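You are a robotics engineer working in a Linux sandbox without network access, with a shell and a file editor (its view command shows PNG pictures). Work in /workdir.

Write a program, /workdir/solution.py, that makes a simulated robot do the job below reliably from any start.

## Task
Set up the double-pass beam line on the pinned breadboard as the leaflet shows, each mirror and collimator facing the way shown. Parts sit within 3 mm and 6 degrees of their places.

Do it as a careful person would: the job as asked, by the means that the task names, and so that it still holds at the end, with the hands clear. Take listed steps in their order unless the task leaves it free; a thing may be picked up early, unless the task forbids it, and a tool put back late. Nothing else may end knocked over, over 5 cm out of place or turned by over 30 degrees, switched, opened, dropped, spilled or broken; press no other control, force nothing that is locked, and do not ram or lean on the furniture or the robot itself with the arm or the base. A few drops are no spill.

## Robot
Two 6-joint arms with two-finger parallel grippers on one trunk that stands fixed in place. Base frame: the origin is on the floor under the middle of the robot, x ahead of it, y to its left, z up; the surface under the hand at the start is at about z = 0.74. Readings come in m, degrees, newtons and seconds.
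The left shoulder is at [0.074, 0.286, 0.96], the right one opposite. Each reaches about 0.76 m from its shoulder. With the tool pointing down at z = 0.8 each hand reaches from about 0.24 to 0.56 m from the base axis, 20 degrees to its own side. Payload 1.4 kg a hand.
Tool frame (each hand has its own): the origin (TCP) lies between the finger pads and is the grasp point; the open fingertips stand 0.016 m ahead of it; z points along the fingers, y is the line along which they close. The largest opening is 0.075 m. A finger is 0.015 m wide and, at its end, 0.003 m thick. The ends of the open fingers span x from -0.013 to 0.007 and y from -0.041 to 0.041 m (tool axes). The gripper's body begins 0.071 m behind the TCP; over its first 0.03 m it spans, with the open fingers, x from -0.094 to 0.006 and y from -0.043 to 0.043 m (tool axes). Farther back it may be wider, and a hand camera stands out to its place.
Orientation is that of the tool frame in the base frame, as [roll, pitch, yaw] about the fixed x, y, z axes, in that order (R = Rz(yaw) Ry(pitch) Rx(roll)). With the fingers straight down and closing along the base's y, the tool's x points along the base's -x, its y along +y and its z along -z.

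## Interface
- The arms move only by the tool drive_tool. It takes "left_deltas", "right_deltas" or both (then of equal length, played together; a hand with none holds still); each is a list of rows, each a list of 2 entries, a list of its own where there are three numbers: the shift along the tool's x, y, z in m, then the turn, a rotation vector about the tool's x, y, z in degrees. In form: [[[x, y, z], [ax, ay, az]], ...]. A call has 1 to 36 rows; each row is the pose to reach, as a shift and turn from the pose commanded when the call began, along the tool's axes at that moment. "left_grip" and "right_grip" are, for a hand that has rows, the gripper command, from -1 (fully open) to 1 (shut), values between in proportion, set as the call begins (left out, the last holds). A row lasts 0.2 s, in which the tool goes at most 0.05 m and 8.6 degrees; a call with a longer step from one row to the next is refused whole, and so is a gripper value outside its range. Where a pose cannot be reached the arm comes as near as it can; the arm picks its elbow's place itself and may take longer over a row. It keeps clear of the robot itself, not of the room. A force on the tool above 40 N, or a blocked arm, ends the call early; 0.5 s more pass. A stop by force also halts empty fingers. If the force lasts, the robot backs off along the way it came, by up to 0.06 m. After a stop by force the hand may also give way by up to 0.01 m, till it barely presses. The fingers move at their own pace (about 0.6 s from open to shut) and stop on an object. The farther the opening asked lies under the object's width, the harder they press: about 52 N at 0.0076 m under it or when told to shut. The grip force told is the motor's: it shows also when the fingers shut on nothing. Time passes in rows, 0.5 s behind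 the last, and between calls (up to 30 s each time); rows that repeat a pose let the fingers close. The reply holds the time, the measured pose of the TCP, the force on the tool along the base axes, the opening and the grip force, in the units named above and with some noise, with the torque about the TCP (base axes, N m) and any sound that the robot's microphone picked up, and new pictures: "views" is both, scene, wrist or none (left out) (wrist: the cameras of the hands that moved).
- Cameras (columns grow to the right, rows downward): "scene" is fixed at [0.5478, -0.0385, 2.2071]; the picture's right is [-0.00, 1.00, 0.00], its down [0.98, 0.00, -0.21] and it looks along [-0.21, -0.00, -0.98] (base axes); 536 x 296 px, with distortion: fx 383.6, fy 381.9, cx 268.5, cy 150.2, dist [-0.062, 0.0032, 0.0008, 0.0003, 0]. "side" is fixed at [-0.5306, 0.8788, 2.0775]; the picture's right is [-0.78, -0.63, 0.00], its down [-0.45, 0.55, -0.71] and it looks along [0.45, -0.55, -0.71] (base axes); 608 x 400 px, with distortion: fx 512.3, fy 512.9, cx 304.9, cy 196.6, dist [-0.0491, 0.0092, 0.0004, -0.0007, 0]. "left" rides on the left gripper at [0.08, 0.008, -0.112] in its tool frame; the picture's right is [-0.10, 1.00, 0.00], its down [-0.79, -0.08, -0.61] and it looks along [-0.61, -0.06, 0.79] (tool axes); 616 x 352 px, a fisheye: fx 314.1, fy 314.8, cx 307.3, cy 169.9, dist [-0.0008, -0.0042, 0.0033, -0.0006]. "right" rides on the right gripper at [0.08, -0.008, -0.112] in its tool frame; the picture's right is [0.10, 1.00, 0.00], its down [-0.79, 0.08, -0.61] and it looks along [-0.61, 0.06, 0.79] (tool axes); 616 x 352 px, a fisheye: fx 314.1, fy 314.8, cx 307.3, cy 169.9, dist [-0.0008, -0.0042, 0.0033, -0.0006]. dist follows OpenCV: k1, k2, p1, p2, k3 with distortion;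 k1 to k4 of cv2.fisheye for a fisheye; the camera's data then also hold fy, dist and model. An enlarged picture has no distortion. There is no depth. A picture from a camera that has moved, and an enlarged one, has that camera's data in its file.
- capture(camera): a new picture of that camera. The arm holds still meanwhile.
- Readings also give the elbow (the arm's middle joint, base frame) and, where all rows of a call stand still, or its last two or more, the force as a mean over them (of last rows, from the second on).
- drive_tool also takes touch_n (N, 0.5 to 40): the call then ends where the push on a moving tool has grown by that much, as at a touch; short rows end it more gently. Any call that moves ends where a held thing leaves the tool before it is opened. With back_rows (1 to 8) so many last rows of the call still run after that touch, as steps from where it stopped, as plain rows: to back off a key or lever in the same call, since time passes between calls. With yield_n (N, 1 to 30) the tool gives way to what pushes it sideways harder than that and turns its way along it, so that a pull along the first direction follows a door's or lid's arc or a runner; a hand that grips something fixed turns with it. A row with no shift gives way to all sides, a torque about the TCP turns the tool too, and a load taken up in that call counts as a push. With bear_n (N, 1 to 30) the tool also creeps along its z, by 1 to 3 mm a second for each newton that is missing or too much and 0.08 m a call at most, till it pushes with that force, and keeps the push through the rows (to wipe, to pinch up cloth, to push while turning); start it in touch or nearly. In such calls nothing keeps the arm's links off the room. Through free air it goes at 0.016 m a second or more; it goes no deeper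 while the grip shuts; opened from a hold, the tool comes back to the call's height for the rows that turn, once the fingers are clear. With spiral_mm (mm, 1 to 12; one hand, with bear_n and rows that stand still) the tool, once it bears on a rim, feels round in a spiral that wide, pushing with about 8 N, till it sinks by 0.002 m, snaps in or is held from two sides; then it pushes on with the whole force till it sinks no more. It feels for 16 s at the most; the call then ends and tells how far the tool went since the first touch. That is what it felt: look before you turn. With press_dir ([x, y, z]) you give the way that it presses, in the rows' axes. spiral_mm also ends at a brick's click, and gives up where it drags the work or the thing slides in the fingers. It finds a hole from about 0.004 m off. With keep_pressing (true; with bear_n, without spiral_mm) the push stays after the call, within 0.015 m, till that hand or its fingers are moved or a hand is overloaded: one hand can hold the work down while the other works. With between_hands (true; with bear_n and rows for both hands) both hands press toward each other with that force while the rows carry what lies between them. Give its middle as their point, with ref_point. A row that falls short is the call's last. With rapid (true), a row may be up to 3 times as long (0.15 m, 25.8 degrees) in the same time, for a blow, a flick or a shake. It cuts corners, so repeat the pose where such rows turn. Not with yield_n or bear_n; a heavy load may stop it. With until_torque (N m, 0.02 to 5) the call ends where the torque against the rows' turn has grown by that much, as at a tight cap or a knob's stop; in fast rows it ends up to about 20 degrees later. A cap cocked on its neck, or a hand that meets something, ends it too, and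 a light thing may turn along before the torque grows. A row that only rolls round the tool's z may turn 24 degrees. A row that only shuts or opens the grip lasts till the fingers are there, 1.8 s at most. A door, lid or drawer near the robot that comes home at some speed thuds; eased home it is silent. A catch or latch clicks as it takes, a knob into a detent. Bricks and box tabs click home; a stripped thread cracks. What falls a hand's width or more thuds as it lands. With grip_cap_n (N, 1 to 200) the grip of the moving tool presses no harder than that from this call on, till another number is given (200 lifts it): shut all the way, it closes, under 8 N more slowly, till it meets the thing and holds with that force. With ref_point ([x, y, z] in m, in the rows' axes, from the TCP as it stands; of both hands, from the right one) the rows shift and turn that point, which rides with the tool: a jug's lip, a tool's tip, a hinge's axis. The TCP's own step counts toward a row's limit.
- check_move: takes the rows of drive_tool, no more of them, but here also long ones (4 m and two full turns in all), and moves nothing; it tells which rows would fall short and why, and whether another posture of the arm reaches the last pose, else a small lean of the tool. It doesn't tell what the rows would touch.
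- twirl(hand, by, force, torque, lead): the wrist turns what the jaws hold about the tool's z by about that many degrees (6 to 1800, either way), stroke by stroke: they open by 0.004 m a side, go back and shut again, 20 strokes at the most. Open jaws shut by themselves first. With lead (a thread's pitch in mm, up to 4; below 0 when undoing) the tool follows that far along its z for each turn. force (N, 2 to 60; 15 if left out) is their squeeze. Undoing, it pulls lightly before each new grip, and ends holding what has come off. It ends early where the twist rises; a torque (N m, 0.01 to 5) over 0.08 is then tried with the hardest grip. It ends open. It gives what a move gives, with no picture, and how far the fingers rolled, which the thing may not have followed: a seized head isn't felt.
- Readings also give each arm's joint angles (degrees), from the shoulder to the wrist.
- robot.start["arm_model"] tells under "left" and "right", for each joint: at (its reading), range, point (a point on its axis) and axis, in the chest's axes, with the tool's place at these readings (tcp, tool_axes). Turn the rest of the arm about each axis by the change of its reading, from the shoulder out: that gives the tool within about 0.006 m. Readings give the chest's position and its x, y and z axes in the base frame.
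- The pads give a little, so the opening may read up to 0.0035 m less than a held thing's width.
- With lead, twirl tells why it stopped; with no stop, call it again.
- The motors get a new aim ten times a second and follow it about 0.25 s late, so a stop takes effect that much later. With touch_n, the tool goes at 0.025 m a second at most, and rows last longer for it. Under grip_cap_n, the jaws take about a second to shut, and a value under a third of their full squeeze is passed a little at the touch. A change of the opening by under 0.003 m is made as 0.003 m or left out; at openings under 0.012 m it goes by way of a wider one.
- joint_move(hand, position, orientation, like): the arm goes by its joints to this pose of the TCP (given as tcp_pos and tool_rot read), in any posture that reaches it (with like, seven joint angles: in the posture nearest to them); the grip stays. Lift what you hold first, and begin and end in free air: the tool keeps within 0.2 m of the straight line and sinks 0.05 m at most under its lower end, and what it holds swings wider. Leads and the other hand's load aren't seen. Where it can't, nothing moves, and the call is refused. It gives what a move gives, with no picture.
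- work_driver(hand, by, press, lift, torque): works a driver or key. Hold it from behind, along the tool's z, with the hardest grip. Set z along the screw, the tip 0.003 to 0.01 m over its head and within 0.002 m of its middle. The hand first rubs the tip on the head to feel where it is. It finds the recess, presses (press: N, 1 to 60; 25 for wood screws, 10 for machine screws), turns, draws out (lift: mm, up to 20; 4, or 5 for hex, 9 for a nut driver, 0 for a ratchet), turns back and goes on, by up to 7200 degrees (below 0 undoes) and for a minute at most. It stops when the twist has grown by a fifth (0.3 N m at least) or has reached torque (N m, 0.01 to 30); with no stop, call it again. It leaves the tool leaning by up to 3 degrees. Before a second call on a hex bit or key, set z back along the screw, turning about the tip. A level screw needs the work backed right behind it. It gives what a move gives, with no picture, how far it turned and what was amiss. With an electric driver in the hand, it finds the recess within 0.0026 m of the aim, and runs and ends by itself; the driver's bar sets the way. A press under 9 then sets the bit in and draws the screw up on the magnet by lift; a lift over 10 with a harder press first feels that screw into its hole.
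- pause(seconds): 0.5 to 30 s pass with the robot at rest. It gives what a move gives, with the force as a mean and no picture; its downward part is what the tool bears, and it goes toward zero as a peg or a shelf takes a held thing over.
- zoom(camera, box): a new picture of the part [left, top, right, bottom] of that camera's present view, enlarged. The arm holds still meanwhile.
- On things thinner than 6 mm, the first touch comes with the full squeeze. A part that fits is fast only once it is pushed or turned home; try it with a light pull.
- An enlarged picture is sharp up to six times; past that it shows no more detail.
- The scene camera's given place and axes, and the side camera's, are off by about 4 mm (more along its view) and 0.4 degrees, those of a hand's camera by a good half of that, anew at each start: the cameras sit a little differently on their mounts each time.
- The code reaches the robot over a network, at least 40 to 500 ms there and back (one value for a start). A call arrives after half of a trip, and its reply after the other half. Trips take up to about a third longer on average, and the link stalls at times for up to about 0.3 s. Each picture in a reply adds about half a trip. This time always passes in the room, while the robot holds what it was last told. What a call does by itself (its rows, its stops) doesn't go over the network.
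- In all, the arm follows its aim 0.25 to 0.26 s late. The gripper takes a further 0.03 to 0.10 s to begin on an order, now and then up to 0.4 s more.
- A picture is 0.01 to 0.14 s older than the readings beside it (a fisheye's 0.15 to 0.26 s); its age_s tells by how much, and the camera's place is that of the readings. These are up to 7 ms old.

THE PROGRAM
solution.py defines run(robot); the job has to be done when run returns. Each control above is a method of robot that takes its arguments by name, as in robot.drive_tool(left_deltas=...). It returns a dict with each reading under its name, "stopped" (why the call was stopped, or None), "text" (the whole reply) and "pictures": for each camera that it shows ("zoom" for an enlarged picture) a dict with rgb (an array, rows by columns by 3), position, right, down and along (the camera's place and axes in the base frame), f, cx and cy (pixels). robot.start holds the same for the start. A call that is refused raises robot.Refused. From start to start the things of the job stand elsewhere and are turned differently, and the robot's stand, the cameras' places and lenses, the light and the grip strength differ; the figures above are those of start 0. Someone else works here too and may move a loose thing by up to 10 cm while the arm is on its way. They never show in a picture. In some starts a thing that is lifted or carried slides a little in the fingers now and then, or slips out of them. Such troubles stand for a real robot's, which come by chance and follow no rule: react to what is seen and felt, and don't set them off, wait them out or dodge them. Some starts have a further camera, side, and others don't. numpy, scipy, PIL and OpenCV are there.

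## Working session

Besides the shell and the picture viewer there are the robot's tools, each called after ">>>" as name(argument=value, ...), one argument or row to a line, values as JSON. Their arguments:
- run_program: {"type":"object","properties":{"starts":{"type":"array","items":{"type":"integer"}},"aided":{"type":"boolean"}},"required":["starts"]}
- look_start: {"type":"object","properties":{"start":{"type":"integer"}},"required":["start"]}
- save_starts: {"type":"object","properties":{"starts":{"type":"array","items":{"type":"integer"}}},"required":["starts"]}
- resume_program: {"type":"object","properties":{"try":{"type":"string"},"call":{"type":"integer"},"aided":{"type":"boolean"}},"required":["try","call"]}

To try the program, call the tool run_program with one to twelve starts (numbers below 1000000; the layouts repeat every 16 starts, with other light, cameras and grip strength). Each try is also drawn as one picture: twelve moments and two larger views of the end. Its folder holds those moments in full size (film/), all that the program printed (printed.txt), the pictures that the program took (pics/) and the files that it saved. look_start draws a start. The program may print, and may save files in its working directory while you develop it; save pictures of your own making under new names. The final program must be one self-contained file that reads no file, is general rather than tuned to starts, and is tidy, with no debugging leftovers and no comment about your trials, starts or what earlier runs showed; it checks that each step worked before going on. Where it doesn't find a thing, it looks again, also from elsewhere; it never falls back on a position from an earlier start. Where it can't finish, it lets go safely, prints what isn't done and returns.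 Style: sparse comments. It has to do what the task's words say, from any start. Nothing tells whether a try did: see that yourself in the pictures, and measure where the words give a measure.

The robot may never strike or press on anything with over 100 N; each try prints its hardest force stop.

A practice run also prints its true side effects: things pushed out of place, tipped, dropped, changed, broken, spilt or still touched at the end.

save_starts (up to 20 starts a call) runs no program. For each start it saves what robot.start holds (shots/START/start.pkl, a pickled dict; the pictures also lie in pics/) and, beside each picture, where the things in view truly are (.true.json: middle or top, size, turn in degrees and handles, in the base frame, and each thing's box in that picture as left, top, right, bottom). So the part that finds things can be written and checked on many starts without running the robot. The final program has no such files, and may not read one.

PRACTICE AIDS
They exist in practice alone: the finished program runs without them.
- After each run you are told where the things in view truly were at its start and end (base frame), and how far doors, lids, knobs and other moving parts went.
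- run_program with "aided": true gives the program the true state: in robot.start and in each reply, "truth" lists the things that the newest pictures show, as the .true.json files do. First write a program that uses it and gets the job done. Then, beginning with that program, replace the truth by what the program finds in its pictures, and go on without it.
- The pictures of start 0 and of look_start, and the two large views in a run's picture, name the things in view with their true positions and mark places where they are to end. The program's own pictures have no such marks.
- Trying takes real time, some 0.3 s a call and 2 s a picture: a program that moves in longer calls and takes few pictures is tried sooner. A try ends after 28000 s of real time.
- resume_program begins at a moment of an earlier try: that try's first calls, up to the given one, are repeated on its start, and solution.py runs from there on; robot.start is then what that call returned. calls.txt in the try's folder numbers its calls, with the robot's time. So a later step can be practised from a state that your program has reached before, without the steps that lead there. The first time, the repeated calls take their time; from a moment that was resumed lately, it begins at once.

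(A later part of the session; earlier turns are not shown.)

```bash
cd /workdir && cat src/p4a*.py src/p4b*.py
```

```text
# ---------------------------------------------------------------- seeing

class View:
    def __init__(self, picture, camera, hand):
        self.rgb, self.f, self.middle = picture['rgb'], picture['f'], np.array([picture['cx'], picture['cy']])
        self.camera, self.hand = camera, hand
        self.size = np.array(self.rgb.shape[1::-1])
        self.image = cv2.GaussianBlur(np.sqrt(self.rgb.astype(np.float32) / 255 + 0.02), (0, 0), 0.8)
        self.grain = 1.3 * np.percentile(norm(self.image[::4, 2::4][:, :99] - self.image[::4, ::4][:, :99]), 30) / 2

    @property
    def eye(self):
        return self.camera[:3, 3]

    @cached_property
    def white(self):
        """The bench's colour."""
        colours = self.rgb[::4, ::4].reshape(-1, 3).astype(np.float32)
        light = colours.min(1)
        low, high = np.percentile(light, (65, 90))
        return np.median(colours[(light >= low) & (light <= high)], 0) + 1

    def move(self, T):
        self.camera, self.hand = T @ self.camera, [(body, T @ at, margin) for body, at, margin in self.hand]

    def pixels(self, P):
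        C = apply(inv(self.camera), P)
        return self.middle + self.f * C[..., :2] / np.maximum(C[..., 2:], 1)

    def on_level(self, u, z):
        """The points at height z that show at these pixels."""
        ray = np.insert((u - self.middle) / self.f, 2, 1, -1) @ self.camera[:3, :3].T
        return self.eye + ray * (z - self.eye[2]) / np.minimum(ray[..., 2:], -0.05)

    def scale(self, point):
        return self.f / max(apply(inv(self.camera), point)[2], 30)

    def shows(self, P, covers=(), border=5):
        u = self.pixels(P)
        inside = ((u > border) & (u < self.size - 1 - border)).all(1)
        inside[inside] = ~hidden(P[inside], self.eye, list(covers) + self.hand)
        return inside

    def sample(self, u, image=None):
        u = np.asarray(u, np.float32)
        return cv2.remap(self.image if image is None else image, u[..., 0], u[..., 1], cv2.INTER_LINEAR,
                         borderMode=cv2.BORDER_REPLICATE)

    def edges_of(self, body, T, covers=()):
        P, D, kind = body.seen_edges(apply(inv(T), self.eye))
        keep = self.shows(apply(T, P), covers)
        return P[keep], D[keep], kind[keep]

    def edge_offsets(self, T, edges, reach):
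        """How far the picture's edges lie from a body's, how clear they are, and the slopes by its pose."""
        P, D, kind = edges
        u = self.pixels(apply(T, P))
        along = unit(self.pixels(apply(T, P + 0.1 * D)) - u)
        across = np.c_[-along[:, 1], along[:, 0]]
        reach = int(np.ceil(reach)) + 1
        line = u[:, None] + np.arange(-reach - 4, reach + 5)[:, None] * across[:, None]
        lanes = np.array([self.sample(line + k * along[:, None]) for k in (-2, 0, 2)])
        profile = lanes.mean(0)
        step = norm(profile[:, 5:-3] - profile[:, 3:-5]) / 2
        red = profile[..., 0]
        if reach > 9:
            red = np.where(kind[:, None] == Body.RED_LINE, red - profile[..., 1], red)
        ridge = np.maximum(red[:, 4:-4] - np.maximum(red[:, :-8], red[:, 8:]), 0) + 0.3 * (
            red[:, 4:-4] - (red[:, 3:-5] + red[:, 5:-3]) / 2)
        response = np.where(kind[:, None] >= Body.LINE, np.where(ridge > 0.015, ridge / 2.5, 0), step)
        inner, offsets = response[:, 1:-1], np.arange(1 - reach, reach)
        merit = (np.minimum(inner, 0.03) + 0.15 * inner) * np.exp(-(offsets / reach) ** 2)
        merit *= (inner >= response[:, :-2]) & (inner >= response[:, 2:]) & (inner > self.grain)
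        rows, best = np.arange(len(u)), merit.argmax(1)
        low, peak, high = (response[rows, best + k] for k in range(3))
        offset = offsets[best] + np.clip(0.5 * (low - high) / np.minimum(low - 2 * peak + high, -1e-9), -0.5, 0.5)
        askew = norm(lanes[2, rows, best + 5] - lanes[0, rows, best + 5]) / 4
        weight = np.clip((peak - 1.5 * askew - self.grain) / 0.02, 0, 1) * (merit[rows, best] > 0)
        seen = inv(self.camera) @ T
        C = apply(seen, P)
        slope = np.c_[across, -(across * C[:, :2]).sum(1) / C[:, 2]] * (self.f / C[:, 2:]) @ seen[:3, :3]
        return offset, weight, np.c_[slope, np.cross(P, slope) * RAD]


class Fit:
    """The pose of a body that best explains the edges in a view."""

    def __init__(self, view, body, start, doubt, reaches, covers=(), expected=None):
        self.T, self.score, self.count, self.cov = start, 0.0, 0, doubt
        expected, prior = start if expected is None else expected, inv(doubt)
        for k, reach in enumerate(reaches):
            if k % 3 == 0:
                edges = view.edges_of(body, self.T, covers)
            fine = ((edges[2] == Body.LINE) & (reach > 9)) | ((edges[2] == Body.CREASE) & (reach > 6))
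            used = [column[~fine] for column in edges]
            if len(used[0]) < 12:
                self.score = 0.0
                return
            offset, weight, J = view.edge_offsets(self.T, used, reach)
            trust = np.where(used[2] == Body.CREASE, 0.4, 1.0)
            x, strayed = np.zeros(6), untwist(inv(expected) @ self.T)
            for _ in range(4):
                w = trust * weight / (1 + ((offset - J @ x) / max(0.6, 0.3 * reach)) ** 2) ** 2 / max(1, reach / 2) ** 2
                information = J.T @ (J * w[:, None])
                x = np.linalg.solve(information + prior, J.T @ (w * offset) - prior @ strayed)
            self.T = self.T @ twist(x)
            self.cov = inv(information + np.eye(6) * 1e-4)
            self.support = np.sqrt(weight) * np.exp(-0.5 * ((offset - J @ x) / 1.1) ** 2)
            self.score, self.count, self.edges = np.average(self.support, weights=trust), len(offset), used


def narrowing(reach):
    reaches = [2, 2]
    while reaches[0] < reach:
        reaches.insert(0, reaches[0] * 1.4)
    return reaches


def board_guesses(view, span):
    """Poses within span of the origin where a dark plate with red lines shows."""
    cell, half = 3.0, np.array([105, 219])
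    axes = [np.arange(-n, n + 1) * cell for n in ((half + span) // cell).astype(int)]
    P = np.stack([*np.meshgrid(*axes, indexing='ij'), np.zeros((len(axes[0]), len(axes[1])))], -1)
    valid = view.shows(P.reshape(-1, 3)).reshape(P.shape[:2])
    colour = view.sample(view.pixels(P))
    dark = np.clip((0.8 - colour.mean(2) / np.percentile(view.image, 80)) / 0.08, -1, 1) * valid
    redness = view.image[..., 0] - view.image[..., 1]
    redness = cv2.dilate(cv2.morphologyEx(redness, cv2.MORPH_TOPHAT, np.ones((7, 7))), np.ones((5, 5)))
    red = np.clip(view.sample(view.pixels(P), redness) / 0.05 - 0.4, 0, 1) * (dark > 0)
    x, y = np.meshgrid(*[np.arange(-n, n + 1) * cell for n in half // cell], indexing='ij')
    found = []
    for yaw in range(-12, 13, 3) if span > 100 else (-3, 0, 3):
        u, v, _ = np.moveaxis(apply(turn('z', -yaw), np.stack([x, y, 0 * x], -1)), -1, 0)
        outside = np.maximum(abs(u) - 79, abs(v) - 194)
        plate = np.where(outside < 0, 0.4 + 0.6 * (outside > -20), -1.0 * (outside < 20))
        beam = sum(np.exp(-(np.maximum(abs(u - (a[0] + b[0]) / 2) - abs(a[0] - b[0]) / 2, 0) ** 2 + np.maximum(
            abs(v - (a[1] + b[1]) / 2) - abs(a[1] - b[1]) / 2, 0) ** 2) / 50) for a, b in BEAM)
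        match = sum(cv2.matchTemplate(a.astype(np.float32), b.astype(np.float32), cv2.TM_CCORR)
                    for a, b in ((dark, plate), (red, 6 * beam)))
        i, j = np.unravel_index(match.argmax(), match.shape)
        centre = (np.array([i, j]) - (np.array(match.shape) - 1) / 2) * cell
        found.append((match[i, j], shift(*centre) @ turn('z', yaw)))
    return [T for _, T in sorted(found, key=lambda f: -f[0])[:2]]


def fit_board(view, doubt, covers=(), clarity=0.45):
    """The board's fit in a view, or None."""
    def attempt(start, reach):
        fit = Fit(view, BOARD, start, doubt, narrowing(reach * view.scale(start[:3, 3])), covers)
        if not fit.score:
            return []
        _, directions, kinds = fit.edges
        lines = [fit.support[(kinds == Body.LINE) & (abs(directions[:, k]) > 0.9)] for k in (0, 1)]
        return [fit] if all(len(line) > 8 and line.mean() > clarity for line in lines) else []

    sure = np.sqrt(doubt.diagonal()[:3].sum())
    fits = attempt(np.eye(4), 2 * sure + 2) if sure < 6 else []
    if not fits or fits[0].score < 0.75:
        for start, reach in product(board_guesses(view, 50), (6, 14)):
            fits += attempt(start, reach)
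    return max(fits, key=lambda fit: fit.score, default=None)


class Overhead:
    """The fixed camera above the bench."""

    def __init__(self, robot, arms):
        self.robot, self.arms, self.lens = robot, arms, robot.start['pictures']['scene']
        self.stand = arms[0].stand

    def look(self, point, width):
        """An enlarged picture of a square of the bench."""
        C = apply(inv(self.stand @ picture_pose(self.lens)), point)
        shape = np.array(self.lens['rgb'].shape[1::-1])
        size = (shape * min(width * self.lens['f'] / C[2] / shape[1], 1)).astype(int)
        centre = (self.lens['cx'], self.lens['cy']) + self.lens['f'] * C[:2] / C[2]
        corner = np.clip(centre - size / 2, 0, shape - size).round().astype(int)
        picture = self.robot.zoom(camera='scene', box=[*corner.tolist(), *(corner + size).tolist()])['pictures']['zoom']
        return View(picture, self.stand @ picture_pose(picture), [c for arm in self.arms for c in arm.covers(12)])


# ---------------------------------------------------------------- finding things

def paint_maps(colours):
    """How well colours, relative to the bench's, match each paint."""
    hue, saturation, value = np.moveaxis(cv2.cvtColor(np.float32(colours), cv2.COLOR_RGB2HSV), -1, 0)
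    warm = np.clip((saturation - 0.09) / 0.1, 0, 1) * np.clip((value - 0.35) / 0.15, 0, 1)
    cool = np.clip((saturation - 0.25) / 0.12, 0, 1)
    maps = [(cool if 90 < h < 330 else warm) * np.clip((22 - abs((hue - h + 180) % 360 - 180)) / 10, 0, 1)
            for h in HUES.values()]
    dull = np.clip((0.55 - saturation) / 0.2, 0, 1)
    return np.array(maps + [dull * np.clip((0.78 - value) / 0.25, 0, 1), dull * np.clip((value - 0.25) / 0.2, 0, 1)])


def gradients(image):
    gx, gy = (cv2.Sobel(image, -1, *order, scale=0.125) for order in ((1, 0), (0, 1)))
    xx, yy, xy = (gx * gx).sum(2), (gy * gy).sum(2), (gx * gy).sum(2)
    return np.sqrt(xx + yy), np.arctan2(2 * xy, xx - yy) / 2


def level_doubt(T, *sigmas):
    """A covariance given along the world's axes, in those of the pose."""
    R = np.kron(np.eye(2), T[:3, :3])
    return R.T @ spread(*sigmas) @ R


class Sighting:
    """A part fitted to a view, judged by its edges and paints; facing judges the edges that tell front from back."""

    def __init__(self, view, name, start, doubt, reach, covers=(), kind=None):
        kind, scale = kind or KINDS[name], view.scale(start[:3, 3])
        self.fit = fit = Fit(view, kind.body, start, doubt, narrowing(reach * scale), covers)
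        self.name, self.T, self.score, self.facing = name, fit.T, 0.0, 0.0
        eye = apply(inv(fit.T), view.eye)
        P, paints = kind.seen_spots(eye)
        shown = view.shows(apply(fit.T, P), covers)
        self.hidden = shown.sum() < max(0.25 * len(P), 4)
        if fit.score and shown.sum() > 3:
            P, paints = apply(fit.T, P[shown]), paints[shown]
            match = paint_maps(view.sample(view.pixels(P)[None], view.rgb) / view.white)[paints, 0, range(len(P))]
            paint = min((match[paints == k].sum() + 2) / ((paints == k).sum() + 3) for k in set(paints))
            places, _, sorts = fit.edges
            weights = np.where(sorts == Body.CREASE, 0.4, 1) * np.where(places[:, 2] > 8.5, 1, 0.4)
            share = fit.count / len(kind.body.seen_edges(eye)[0])
            self.score = np.average(fit.support, weights=weights) * min(paint / 0.35, 1) * min(share / 0.35, 1)
            telling = kind.reversed_edges.query(places)[0] > 1
            self.facing = (fit.support[telling].sum() + 3) / (telling.sum() + 10)


def likelier(expected, other, lead=0.03):
    return other if other.score > expected.score + lead else expected


def recognise(view, point, stances, covers=(), span=22):
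    """The best sightings of parts whose middle is near the point; stances tells for each name how it may stand."""
    n, scale, centre = span + 48, view.scale(point), view.pixels(point)
    steps = np.arange(-n, n + 0.1, 0.5) * scale
    grid = centre + np.stack(np.meshgrid(steps, steps), -1)
    patch = view.sample(grid, cv2.GaussianBlur(view.image, (0, 0), max(0.2 * scale, 0.3)))
    strength, angle = gradients(patch)
    strength = np.clip((strength - 1.5 * np.percentile(strength, 30)) / 0.012, 0, 1)
    clues = [cv2.dilate(strength * np.cos(angle - k * np.pi / 8) ** 8, np.ones((5, 5)))[::2, ::2] for k in range(8)]
    clues = np.vstack([clues, paint_maps(view.sample(grid[::2, ::2], view.rgb) / view.white)]) - 0.4
    behind = view.on_level(grid[::6, ::6], TABLE)
    shown = view.shows(behind.reshape(-1, 3), covers).reshape(behind.shape[:2])
    clues *= cv2.resize(np.float32(shown), clues.shape[1:])
    windows = np.lib.stride_tricks.sliding_window_view(np.float32(clues), (2 * span + 1,) * 2, axis=(1, 2))
    found = []
    for name, poses in stances.items():
        kind, matches = KINDS[name], []
        for T in poses:
            middle = apply(T, kind.body.centre)
            T = shift(*(view.on_level(centre, middle[2]) - middle)) @ T
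            eye = apply(inv(T), view.eye)
            P, D, _ = (column[::2] for column in kind.body.seen_edges(eye))
            along = view.pixels(apply(T, P + D)) - view.pixels(apply(T, P))
            Q, paints = kind.seen_spots(eye)
            maps = np.r_[(np.round(np.arctan2(along[:, 0], -along[:, 1]) * 8 / np.pi) % 8).astype(int), paints + 8]
            weights = np.r_[norm(along) / scale, np.where(paints == PAINTS.index('metal'), 0.15, 0.8)]
            u = np.clip((view.pixels(apply(T, np.vstack([P, Q]))) - centre) / scale + 48, 0, 96).round().astype(int)
            merit = np.tensordot(np.float32(weights), windows[maps, u[:, 1], u[:, 0]], 1) / weights.sum() ** 0.5
            row, column = np.unravel_index(merit.argmax(), merit.shape)
            moved = view.on_level(centre + (np.array([column, row]) - span) * scale, middle[2])
            matches.append((merit.max(), name, shift(*(moved - apply(T, kind.body.centre))) @ T))
        kept = []
        for match in sorted(matches, key=lambda m: -m[0]):
            if len(kept) < 3 and all(norm(untwist(inv(other[2]) @ match[2])[3:]) > 30 for other in kept):
                kept.append(match)
        found += kept
    found.sort(key=lambda m: -m[0])
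    slack = (3, 4, 4) if on_board(point, 20) else (1, 0.5, 0.5)
    sightings = [Sighting(view, name, T, level_doubt(T, 3, 3, *slack, 8), 2.5, covers)
                 for merit, name, T in found[:6] if merit > 0.65 * found[0][0] > 0]
    sightings = [s for s in sightings if norm(apply(s.T, KINDS[s.name].body.centre) - point) < 3 * span]
    strength *= cv2.resize(np.float32(shown), strength.shape) > 0.9
    for sighting in sightings:
        body, (inside, drawn) = KINDS[sighting.name].body, np.zeros((2, *strength.shape), np.uint8)
        corners, edges = (((view.pixels(apply(sighting.T, P)) - centre) / scale + n) * 2
                          for P in (body.corners, body.seen_edges(apply(inv(sighting.T), view.eye))[0]))
        cv2.fillConvexPoly(inside, cv2.convexHull(np.int32(corners)), 1)
        drawn[tuple(np.int32(edges.round().clip(0, len(drawn) - 1)).T[::-1])] = 1
        near = cv2.dilate(inside, np.ones((21, 21))) * strength ** 2
        sighting.explained = (near * (cv2.distanceTransform(1 - drawn, cv2.DIST_L2, 3) < 3.5)).sum() / (near.sum() + 50)
    return sorted(sightings, key=lambda s: -s.score * s.explained ** 0.5)


class Clutter:
    """Where a view shows something on the bench or the board that is not accounted for."""

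    def __init__(self, view, covers):
        x, y = np.meshgrid(np.arange(-250, 300, 1.5), np.arange(-358, 400, 1.5), indexing='ij')
        P = np.stack([x, y, 0 * x + TABLE / 2], -1)
        plan = cv2.medianBlur(view.sample(view.pixels(P)), 5)
        edges = cv2.dilate(np.clip(gradients(plan)[0] / 0.015 - 0.6, 0, 1), np.ones((2, 2)))[::2, ::2]
        self.view, self.points, plan = view, P[::2, ::2], plan[::2, ::2]
        outside = np.maximum(abs(x) - 79, abs(y) - 194)[::2, ::2]
        shown = view.shows(self.points.reshape(-1, 3), covers).reshape(outside.shape)
        board = shown & (outside < -7)
        self.busy = edges * (shown & (outside > 9))
        if board.any():
            self.busy[board] = np.clip(norm(plan[board] - np.median(plan[board], 0)) / 0.1 - 1, 0, 1)
        self.open = view.shows(self.points.reshape(-1, 3), border=25 * view.scale((0, 0, 0))).reshape(outside.shape)
        self.explain(covers)

    def explain(self, covers):
        busy = self.busy > 0
        self.busy[busy] *= self.view.shows(self.points[busy], [(body, T, 6) for body, T, _ in covers])

    def spots(self, least):
        """Yields the middles of what is left, the plainest first."""
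        while True:
            density = cv2.GaussianBlur(self.busy, (0, 0), 4.5, borderType=cv2.BORDER_CONSTANT)
            density *= (density >= cv2.dilate(density, np.ones((5, 5)))) & self.open
            if density.max() < least:
                return
            point = self.points[np.unravel_index(density.argmax(), density.shape)]
            self.open &= norm(self.points - point) > 15
            yield self.view.on_level(self.view.pixels(point), TABLE + 15)


def locate_leaflet(view):
    """The pose of the middle of the leaflet's lower edge, from its dark pictures on the white sheet; or None."""
    y, height = (a.ravel() for a in np.meshgrid(np.arange(-204.0, 205, 8), np.arange(6.0, 125, 7)))
    depth = np.max([[cv2.pointPolygonTest(np.float32(outline), p, True) for p in zip(y, height)]
                    for outline in LEAFLET_PICTURES], 0)
    weights = np.where(depth > 0, -1 / (depth > 0).sum(), 1 / (depth <= 0).sum())
    P = apply(turn('y', LEAFLET_SLOPE), np.c_[0 * y, y, height])
    light = cv2.GaussianBlur(view.image.mean(2), (0, 0), 2 * view.scale((200, 0, 50)))
    best = np.array([200.0, 0, 0])
    for span, step in (((72, 240, 21), (8, 12, 3)), ((10, 15, 4), (2, 3, 1))):
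        offsets = np.array(list(product(*[np.arange(-a, a + 1, b) for a, b in zip(span, step)])))
        poses = turn('z', best[2] + offsets[:, 2])
        poses[:, :3, 3] = (best + offsets) * (1, 1, 0) + (0, 0, TABLE)
        contrast = np.concatenate([view.sample(view.pixels(apply_each(some, P)), light) @ weights
                                   for some in np.array_split(poses, 20)])
        best = best + offsets[contrast.argmax()]
    return poses[contrast.argmax()] if contrast.max() > 0.12 else None
```

```bash
cd /workdir && cat src/p5*.py src/p6*.py
```

```text
# ---------------------------------------------------------------- planning

CRUISE, HOPELESS = 75.0, 20.0
NOTHING = np.zeros((0, 3))
BOWS = sorted((np.array([0, -a, b, c, 0, 0]) for a in (0, 3, 7, 12, 20, 30) for b in (-12, -5, 0, 8, 20)
               for c in (-10, 0, 12)), key=norm)
ORDER = [range(len(FAR_ROW)), range(len(FAR_ROW), PINNED), range(PINNED, len(STATIONS))]


class Carry(namedtuple('Carry', 'cost arm part grasp width goal station skew', defaults=(None, 0))):
    """With a skew, the fingers come down askew and turn the part as they close."""

    @property
    def target(self):
        return turned(self.part.T, self.skew) @ self.grasp


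class Bench:
    """What is known to stand where, and which moves that leaves free."""

    def __init__(self, arms):
        self.arms, self.parts, self.rack, self.mistakes = arms, [], {}, []
        self.leaflet = (leaflet_stand(600), shift(150, 0, TABLE))

    def seated(self, station):
        return next((part for part in self.parts if part.station == station), None)

    def undone(self):
        return [station for k, station in enumerate(STATIONS) if not self.seated(k)]

    def add(self, part, least):
        """Notes a part if it was seen clearly enough, and more clearly than one too many of its kind."""
        if part.score < least:
            return False
        if part.name not in self.missing():
            rival = min((other for other in self.parts if other.name == part.name), key=lambda other: other.score)
            if rival.score > part.score or rival.station is not None:
                return False
            self.parts.remove(rival)
        self.parts.append(part)
        self.note_slot(part)
        return True

    def strike_off(self, part):
        self.parts.remove(part)
        self.mistakes.append(part)

    def refuted(self, part):
        return any(part.name == other.name and norm(part.middle - other.middle) < 12 for other in self.mistakes)

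    def note_slot(self, part):
        if part.with_slot and not on_board(part.middle):
            self.rack[part.name] = shift(*part.T[:2, 3], RACK_FLOOR) @ turn('z', 90)

    def missing(self):
        names = [name for name, _ in STATIONS]
        for part in self.parts:
            names.remove(part.name)
        return sorted(set(names))

    def stances(self, name, point, tipped):
        """How a part may stand or lie near a point."""
        kind, level = KINDS[name], shift(z=2 if on_board(point, 5) else TABLE)
        if name in HOLDER_OF:
            poses = [shift(z=8 if on_board(point) else RACK_FLOOR) @ turn('z', -90)]
        else:
            poses = list(level @ turn('z', np.arange(0, 180 if kind.twofold else 360, 12)))
        if tipped:
            poses += [T for rest in kind.rests for T in level @ turn('z', np.arange(0, 360, 12)) @ rest]
        return poses

    def bodies(self, *skipped):
        return [(part.kind.body, part.T) for part in self.parts if part not in skipped] + [
            (RACK_POSTS, T) for T in self.rack.values()]

    def covers(self, *skipped):
        return [(body, T, 1.5) for body, T in self.bodies(*skipped)]

    def gap(self, arm, angles, points):
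        """How far points of the tool stay from the furniture and the robot's trunk at these joint angles."""
        P, (stand, where) = apply_each(arm.tool(angles), points), self.leaflet
        gaps = [FIXTURES.distance(P), stand.distance(apply(inv(where), P)) - 5,
                TRUNK.distance(apply_each(forward(arm.side, angles), points))]
        return np.min(gaps, 0).min(-1)

    def hover(self, T, load=NOTHING):
        """How far to rise from a tool pose before moving sideways."""
        return max(CRUISE - apply(T, np.vstack([hand_points(40), load]))[:, 2].min(), 20)

    def spare(self, arm, part, where, grasp, width, skew=0, slack=0):
        """How much wider than the part the hand can open at a grasp; 0 if it does not fit there."""
        T = turned(where, skew) @ grasp
        q, room = arm.solve(T)
        top = arm.above(q, self.hover(T) + 15)
        if min(room, arm.room(top)) < 3 - slack:
            return 0
        others = [apply(at, body.skin) for body, at in self.bodies(part) if norm(at[:3, 3] - T[:3, 3]) < 220]
        clouds = [(apply(inv(T), np.vstack(others + [NOTHING])), 3.5), (apply(inv(T) @ where, part.kind.body.skin), 1.5)]
        down = -300 * T[2, :3]
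        for spare in (32, 24) if skew else (16, 12, 8):
            opening = round(width + spare)
            hand = hand_bodies(opening) + [(CAMERA, np.eye(4))]
            if self.gap(arm, np.array([q, top]), hand_points(opening)).min() > 0.5 - slack and not any(
                    body.blocks(P - at[:3, 3], P - at[:3, 3] + down, margin - slack).any()
                    for body, at in hand for P, margin in clouds):
                return spare
        return 0

    def tightness(self, *args):
        spare = self.spare(*args)
        return max(16 - spare, 0) ** 2 / 80 if spare else np.inf

    def strain(self, arm, poses):
        """A cost for working at tool poses; infinite out of reach."""
        q, room = arm.solve(poses)
        lean, outward = np.arcsin(-poses[..., 2, 0]) / RAD, 180 - q[..., 1:4].sum(-1)
        cost = ((lean - 10) / 40) ** 2 + 3 * np.maximum(1 - room / 28, 0) ** 2 + np.maximum(outward - 40, 0) / 8
        return np.where((room > 6) & (poses[..., 2, 2] < -0.45), cost, np.inf)

    def usable(self, part, places, skew=0):
        """For each arm, the costs of all grasps at the best of these places."""
        grasps, widths, _ = part.grasps
        costs = {}
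        for arm in self.arms:
            cost = np.array([self.strain(arm, turned(where, skew) @ grasps) for where in places])
            for i, k in np.argwhere(np.isfinite(cost)):
                cost[i, k] += self.tightness(arm, part, places[i], grasps[k], widths[k], skew)
            costs[arm] = cost.min(0)
        return costs

    def direct(self, part, station):
        """The best carry straight to the station, or None."""
        grasps, widths, prices = part.grasps
        best = None
        for arm, goal in product(self.arms, self.goals(station)):
            costs = prices + 0.5 * self.strain(arm, part.T @ grasps) + self.strain(arm, goal @ grasps)
            for k in np.argsort(costs)[:20]:
                cost, limit = costs[k] + part.dislike(arm, grasps[k]), best.cost if best else np.inf
                for where in (part.T, goal):
                    if cost < limit:
                        cost += self.tightness(arm, part, where, grasps[k], widths[k])
                if cost < limit:
                    best = Carry(cost, arm, part, grasps[k], widths[k], goal, station)
        return best

    def free_spots(self, part):
        """Upright poses on the open bench or, for a frame, in empty slots, with a cost for each."""
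        spots = np.array(list(product(range(-200, 131, 15), range(-310, 341, 15), [TABLE])), float)
        gap = np.minimum(np.maximum(abs(spots[:, 0]) - 79, abs(spots[:, 1]) - 194),
                         self.leaflet[0].distance(apply(inv(self.leaflet[1]), spots)) - 30)
        for body, T in self.bodies(part):
            gap = np.minimum(gap, norm((spots - apply(T, body.centre))[:, :2]) - (45 if body is RACK_POSTS else 25))
        order = np.argsort(-gap)
        spots = thin_out(np.c_[spots, gap][order][gap[order] > 42] * (1, 1, 0, 1e-3), 55)
        found = [(shift(x, y, TABLE) @ R, max(65 - gap * 1e3, 0) / 40) for x, y, _, gap in spots
                 for R in turn('z', np.arange(0, 180 if part.kind.twofold else 360, 22.5))]
        if part.name in HOLDER_OF:
            frames = [other.T[:3, 3] for other in self.parts if other.name in HOLDER_OF]
            found = [(T, cost + 5) for T, cost in found] + [
                (T @ turn('z', yaw), 0) for _, T in self.slots() for yaw in (0, 180)
                if norm(np.array(frames) - T[:3, 3]).min() > 15]
        return np.reshape([T for T, _ in found], (-1, 4, 4)), np.array([cost for _, cost in found])

    def slots(self):
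        """What can take a frame, and where the frame then stands."""
        return [(part, part.T @ shift(z=8)) for part in self.parts if part.name == 'holder' and part.station is not None]

    def onward(self, part, station, spots):
        """For upright spots: lower bounds of the cost of carrying on to the station, and a function for the true one."""
        upright = Part(part.name, np.eye(4))
        grasps, widths, prices = upright.grasps
        self.parts.remove(part)
        ways = [(costs[k] + prices[k] + self.strain(arm, spots @ grasps[k]), arm, k)
                for arm, costs in self.usable(upright, self.goals(station)).items() for k in np.flatnonzero(costs < HOPELESS)]
        self.parts.append(part)

        def true_cost(i):
            best = HOPELESS
            for costs, arm, k in sorted(ways, key=lambda way: way[0][i]):
                if costs[i] < best:
                    best = min(best, costs[i] + self.tightness(arm, part, spots[i], grasps[k], widths[k]))
            return best

        return np.min([np.full(len(spots), HOPELESS)] + [costs for costs, *_ in ways], 0), true_cost

    def detour(self, part, station):
        """The first of two or more carries, to a spot from which the station is easier; or None."""
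        spots, crowding = self.free_spots(part)
        bounds, true_cost = self.onward(part, station, spots)
        way = norm(spots[:, :2, 3] - part.T[:2, 3]) + norm(spots[:, :2, 3] - STATIONS[station][1][:2, 3])
        grasps, widths, prices = part.grasps
        for skews in ((0,), (15, -15), (30, -30)):
            picks = [(costs[k] + prices[k], arm, k, skew) for skew in skews
                     for arm, costs in self.usable(part, [part.T], skew).items() for k in np.flatnonzero(costs < HOPELESS)]
            if not picks or not len(spots):
                continue
            totals = np.array([0.5 * (cost + self.strain(arm, spots @ grasps[k])) + part.dislike(arm, grasps[k])
                               for cost, arm, k, _ in picks]) + bounds + crowding + way / 600
            checked = set()
            while np.isfinite(totals.min()) and len(checked) < 1500:
                n, i = np.unravel_index(totals.argmin(), totals.shape)
                _, arm, k, skew = picks[n]
                if i not in checked:
                    totals[:, i] += true_cost(i) - bounds[i]
                    checked.add(i)
                elif (n, i) not in checked:
                    totals[n, i] += self.tightness(arm, part, spots[i], grasps[k], widths[k])
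                    checked.add((n, i))
                else:
                    return Carry(totals[n, i], arm, part, grasps[k], widths[k], spots[i], None, skew)

    def walled_in(self, part):
        """Whether the part would be hard to get at with the board filled."""
        ghosts = [Part(*STATIONS[k]) for k in range(PINNED) if not self.seated(k)]
        self.parts += ghosts
        costs = self.usable(part, [part.T])
        del self.parts[len(self.parts) - len(ghosts):]
        return min(cost.min(initial=np.inf) for cost in costs.values()) > 3

    def next_carry(self):
        """Parts behind the board come forward first; then the far row, the near row and the frames go on."""
        loose = [part for part in self.parts if part.station is None and part.carries < 10]
        wanted = [[(part, k) for k in group for part in loose if part.name == STATIONS[k][0] and not self.seated(k)
                   and (k < PINNED or self.seated(HOLDER_OF[part.name]))] for group in ORDER]
        for part, station in dict(wanted[0] + wanted[1]).items():
            if part.middle[0] > 60 and not part.carries and self.walled_in(part):
                if carry := self.detour(part, station):
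                    return carry
        for pairs in wanted:
            carries = [self.direct(*pair) for pair in pairs]
            best = min(filter(None, carries), key=lambda carry: carry.cost, default=None)
            if pairs and pairs is wanted[-1]:
                hardest = max(range(len(pairs)), key=lambda k: carries[k].cost if carries[k] else np.inf)
                best = carries[hardest] or self.detour(*pairs[hardest]) or best
            if best and best.cost > 4 and best.station is not None:
                other = self.detour(best.part, best.station)
                return other if other and other.cost + 1 < best.cost else best
            if best := best or next(filter(None, (self.detour(*pair) for pair in pairs)), None):
                return best

    def goals(self, station):
        name, T = STATIONS[station]
        return [T, T @ turn('z', 180)] if KINDS[name].twofold else [T]
# ---------------------------------------------------------------- the job

class Job:
    def __init__(self, robot):
        self.arms = [Arm(robot, name, shift(-500, 0, -752)) for name in ('right', 'left')]
        self.overhead, self.bench = Overhead(robot, self.arms), Bench(self.arms)
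        self.active = None

    @staticmethod
    def rest_angles(arm):
        return backward(arm.side, shift(160, 570 * arm.side, 1000) @ tool_down(70 * arm.side))[0]

    def find_board(self):
        for arm in self.arms:
            arm.jump(self.rest_angles(arm))
        first, doubt = self.overhead.stand, spread(15, 15, 7, 0.4, 0.4, 3)
        guesses = board_guesses(self.overhead.look((0, 0, 0), 950), 220)
        for clarity, width, guess in product((0.4, 0.2, 0), (320, 280, 400), guesses):
            self.overhead.stand = inv(guess) @ first
            fit = fit_board(self.overhead.look((0, 0, 0), width), doubt, clarity=clarity)
            if fit and fit.score > 0.45:
                self.overhead.stand = inv(fit.T) @ self.overhead.stand
                board = inv(self.overhead.stand)
                for arm in self.arms:
                    arm.stand = inv(shift(*board[:2, 3], 752) @ turn('z', heading(board)))
                return
        raise Trouble('the breadboard was not found')

    def find_leaflet(self):
        for look in (lambda: self.look_at((200, 0, 60), 440, 350), lambda: self.overhead.look((220, 0, 60), 560)):
            if (view := look()) and (T := locate_leaflet(view)) is not None:
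                self.bench.leaflet = (leaflet_stand(215), T)
                return
            self.park()

    def clutters(self):
        """Yields what shows from above and is not accounted for, a piece of the bench at a time."""
        self.park()
        for tile in product((-130, 130), (-240, 20, 280), [0]):
            yield Clutter(self.overhead.look(tile, 460), self.bench.covers() + [(*self.bench.leaflet, 0)])

    def identify(self, view, point, names, close):
        """Notes and returns the part at a point, if it is one of these. A close view also tells a part that lies."""
        bench = self.bench
        stances = {name: bench.stances(name, point, close) for name in names}
        for found in recognise(view, point, stances, bench.covers())[:1]:
            part = Part(found.name, found.T, found.score)
            if found.explained > 0.3 and (close or not bench.refuted(part)) and bench.add(part, 0.5 if part.rest else 0.44):
                return part

    def survey(self, *suspected):
        """Looks for all parts whose place is not known: from above, then with the hands' cameras."""
        bench = self.bench
        for clutter in self.clutters():
            for point in clutter.spots(0.25):
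                names = bench.missing() + [part.name for part in bench.parts if part.score < 0.58]
                if names and not on_board(point) and self.identify(self.overhead.look(point, 190), point, names, False):
                    clutter.explain(bench.covers())
        self.verify_all(0.52)
        if bench.missing():
            self.search([np.r_[point[:2], TABLE + 15] for point in suspected])

    def search(self, spots):
        """Takes close looks at these spots and at all that are not accounted for, the plainest first."""
        bench, clutters = self.bench, list(self.clutters())
        for least, yaw in ((0.65, 10), (0.65, -50), (0.42, 50), (0.27, -10)):
            for clutter in clutters:
                plain = list(clutter.spots(least))
                spots = [spot for spot in spots if all(norm(spot - other) > 30 for other in plain)]
                spots = plain + spots if least > 0.5 else spots + plain
            for spot in spots:
                if bench.missing() and (view := self.look_at(spot, 230, 280, yaw)):
                    if part := self.identify(view, spot, bench.missing(), True):
                        self.attempt(self.verify, part)

    def verify(self, part):
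        """Looks at a loose part from other sides; it is struck off unless a look agrees with the one before."""
        for yaw in (-30, 30, 0):
            view = self.look_at(part.middle, 220, 280, yaw)
            if view and (change := self.locate(view, part)) is not None and change < 6:
                return
        self.bench.strike_off(part)

    def verify_all(self, score):
        for part in list(self.bench.parts):
            if part in self.bench.parts and part.station is None and part.score < score:
                self.attempt(self.verify, part)

    def look_at(self, point, distance, size, yaw=0):
        """A picture of a point from whichever hand gets there, or None."""
        arms = self.arms[::-1] if point[1] > 0 else self.arms
        for further, arm, lean, more in product((0, 60, 120), arms, (0, 15, -15, 30, 45), (0, -30, 30)):
            q = self.viewpoint(arm, point, distance + further, yaw + more, lean)
            if q is not None:
                self.travel(arm, q, opening=0)
                return arm.look(size, point)

    def travel(self, arm, q, opening=None):
        """Goes to these joint angles, in a bow if the hand or its load would not stay clear otherwise."""
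        if self.active not in (None, arm):
            self.park()
        self.active = arm
        points = np.vstack([hand_points(round(max(arm.opening, opening or 0))), arm.load.points if arm.load else NOTHING])
        path = np.array([arm.q] + arm.line(arm.q, q))
        swell = np.sin(np.pi * np.linspace(0, 1, len(path))) ** 2

        def margins(way):
            return np.c_[apply_each(arm.tool(way), points)[..., 2].min(1), self.bench.gap(arm, way, points), arm.room(way)]

        extra = min(len(path), 20) * swell[:, None] * (1, 0.5, 0)
        needed = np.minimum(margins(path[[0, -1]]).min(0), (CRUISE, 20, 10)) - 3 + extra
        best = None
        for bow in BOWS:
            way = path + swell[:, None] * bow
            lack = (needed - margins(way)).max()
            if not best or lack < best[0]:
                best = (lack, way)
            if lack <= 0:
                break
        arm.follow(best[1][1:], opening)

    def park(self):
        if self.active:
            self.travel(self.active, self.rest_angles(self.active))
        self.active = None

    def viewpoint(self, arm, target, distance, yaw, lean, roll=0):
        """Joint angles from which the target shows just ahead of the fingers, or None."""
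        T = tool_down(yaw, lean, roll)
        ray = (T @ arm.eye)[:3, :3] @ unit(np.array([0, -0.25, 1]))
        T[:3, 3] = np.asarray(target) - distance * ray - (T @ arm.eye)[:3, 3]
        q, room = arm.solve(T)
        clear = apply(T, hand_points(0))[:, 2].min() > CRUISE + 20 and self.bench.gap(arm, q[None], hand_points(0))[0] > 20
        return q if clear and room > 20 else None

    def sight_board(self, arm, view):
        """Corrects a view by the board's lines, which calibrate the arm too, or else by the parts on the board."""
        bench, doubt = self.bench, arm.board_doubt()
        seated = [part for part in bench.parts if part.station is not None]
        if fit := fit_board(view, doubt, bench.covers()):
            arm.learn(inv(view.camera) @ fit.T, fit.cov)
        elif seated:
            body = filled_board(tuple(part.station for part in seated))
            fit = Fit(view, body, np.eye(4), doubt, narrowing(3 * view.scale(view.on_level(view.middle, 0))),
                      bench.covers(*seated))
        if fit and fit.score > 0.45:
            view.move(inv(fit.T))
        return fit

    def calibrate(self, arm):
        """Looks at the board from many postures, first from afar."""
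        rng = np.random.default_rng(0)
        options = []
        for _ in range(600):
            target = (rng.uniform(-20, 20), rng.uniform(-130, 130), 0)
            distance, yaw = rng.uniform(230, 370), rng.uniform(-100, 100)
            q = self.viewpoint(arm, target, distance, yaw, rng.uniform(-20, 35), rng.uniform(-20, 20))
            if q is not None:
                options.append((q, distance - 2 * abs(yaw)))
        options = np.array([q for q, ease in sorted(options, key=lambda o: -o[1])])
        chosen = [0]
        for _ in range(24):
            self.travel(arm, options[chosen[-1]], opening=0)
            self.sight_board(arm, arm.look(280))
            if len(arm.sightings) >= 12:
                return
            gaps = norm((options[:, None] - options[chosen]) * (1.5, 1.5, 1, 1, 1.5, 0.6)).min(1)
            chosen.append(int(gaps[:max(len(options) * len(chosen) // 4, 1)].argmax()))
        raise Trouble(f'the {arm.name} arm does not see the breadboard well enough')
```

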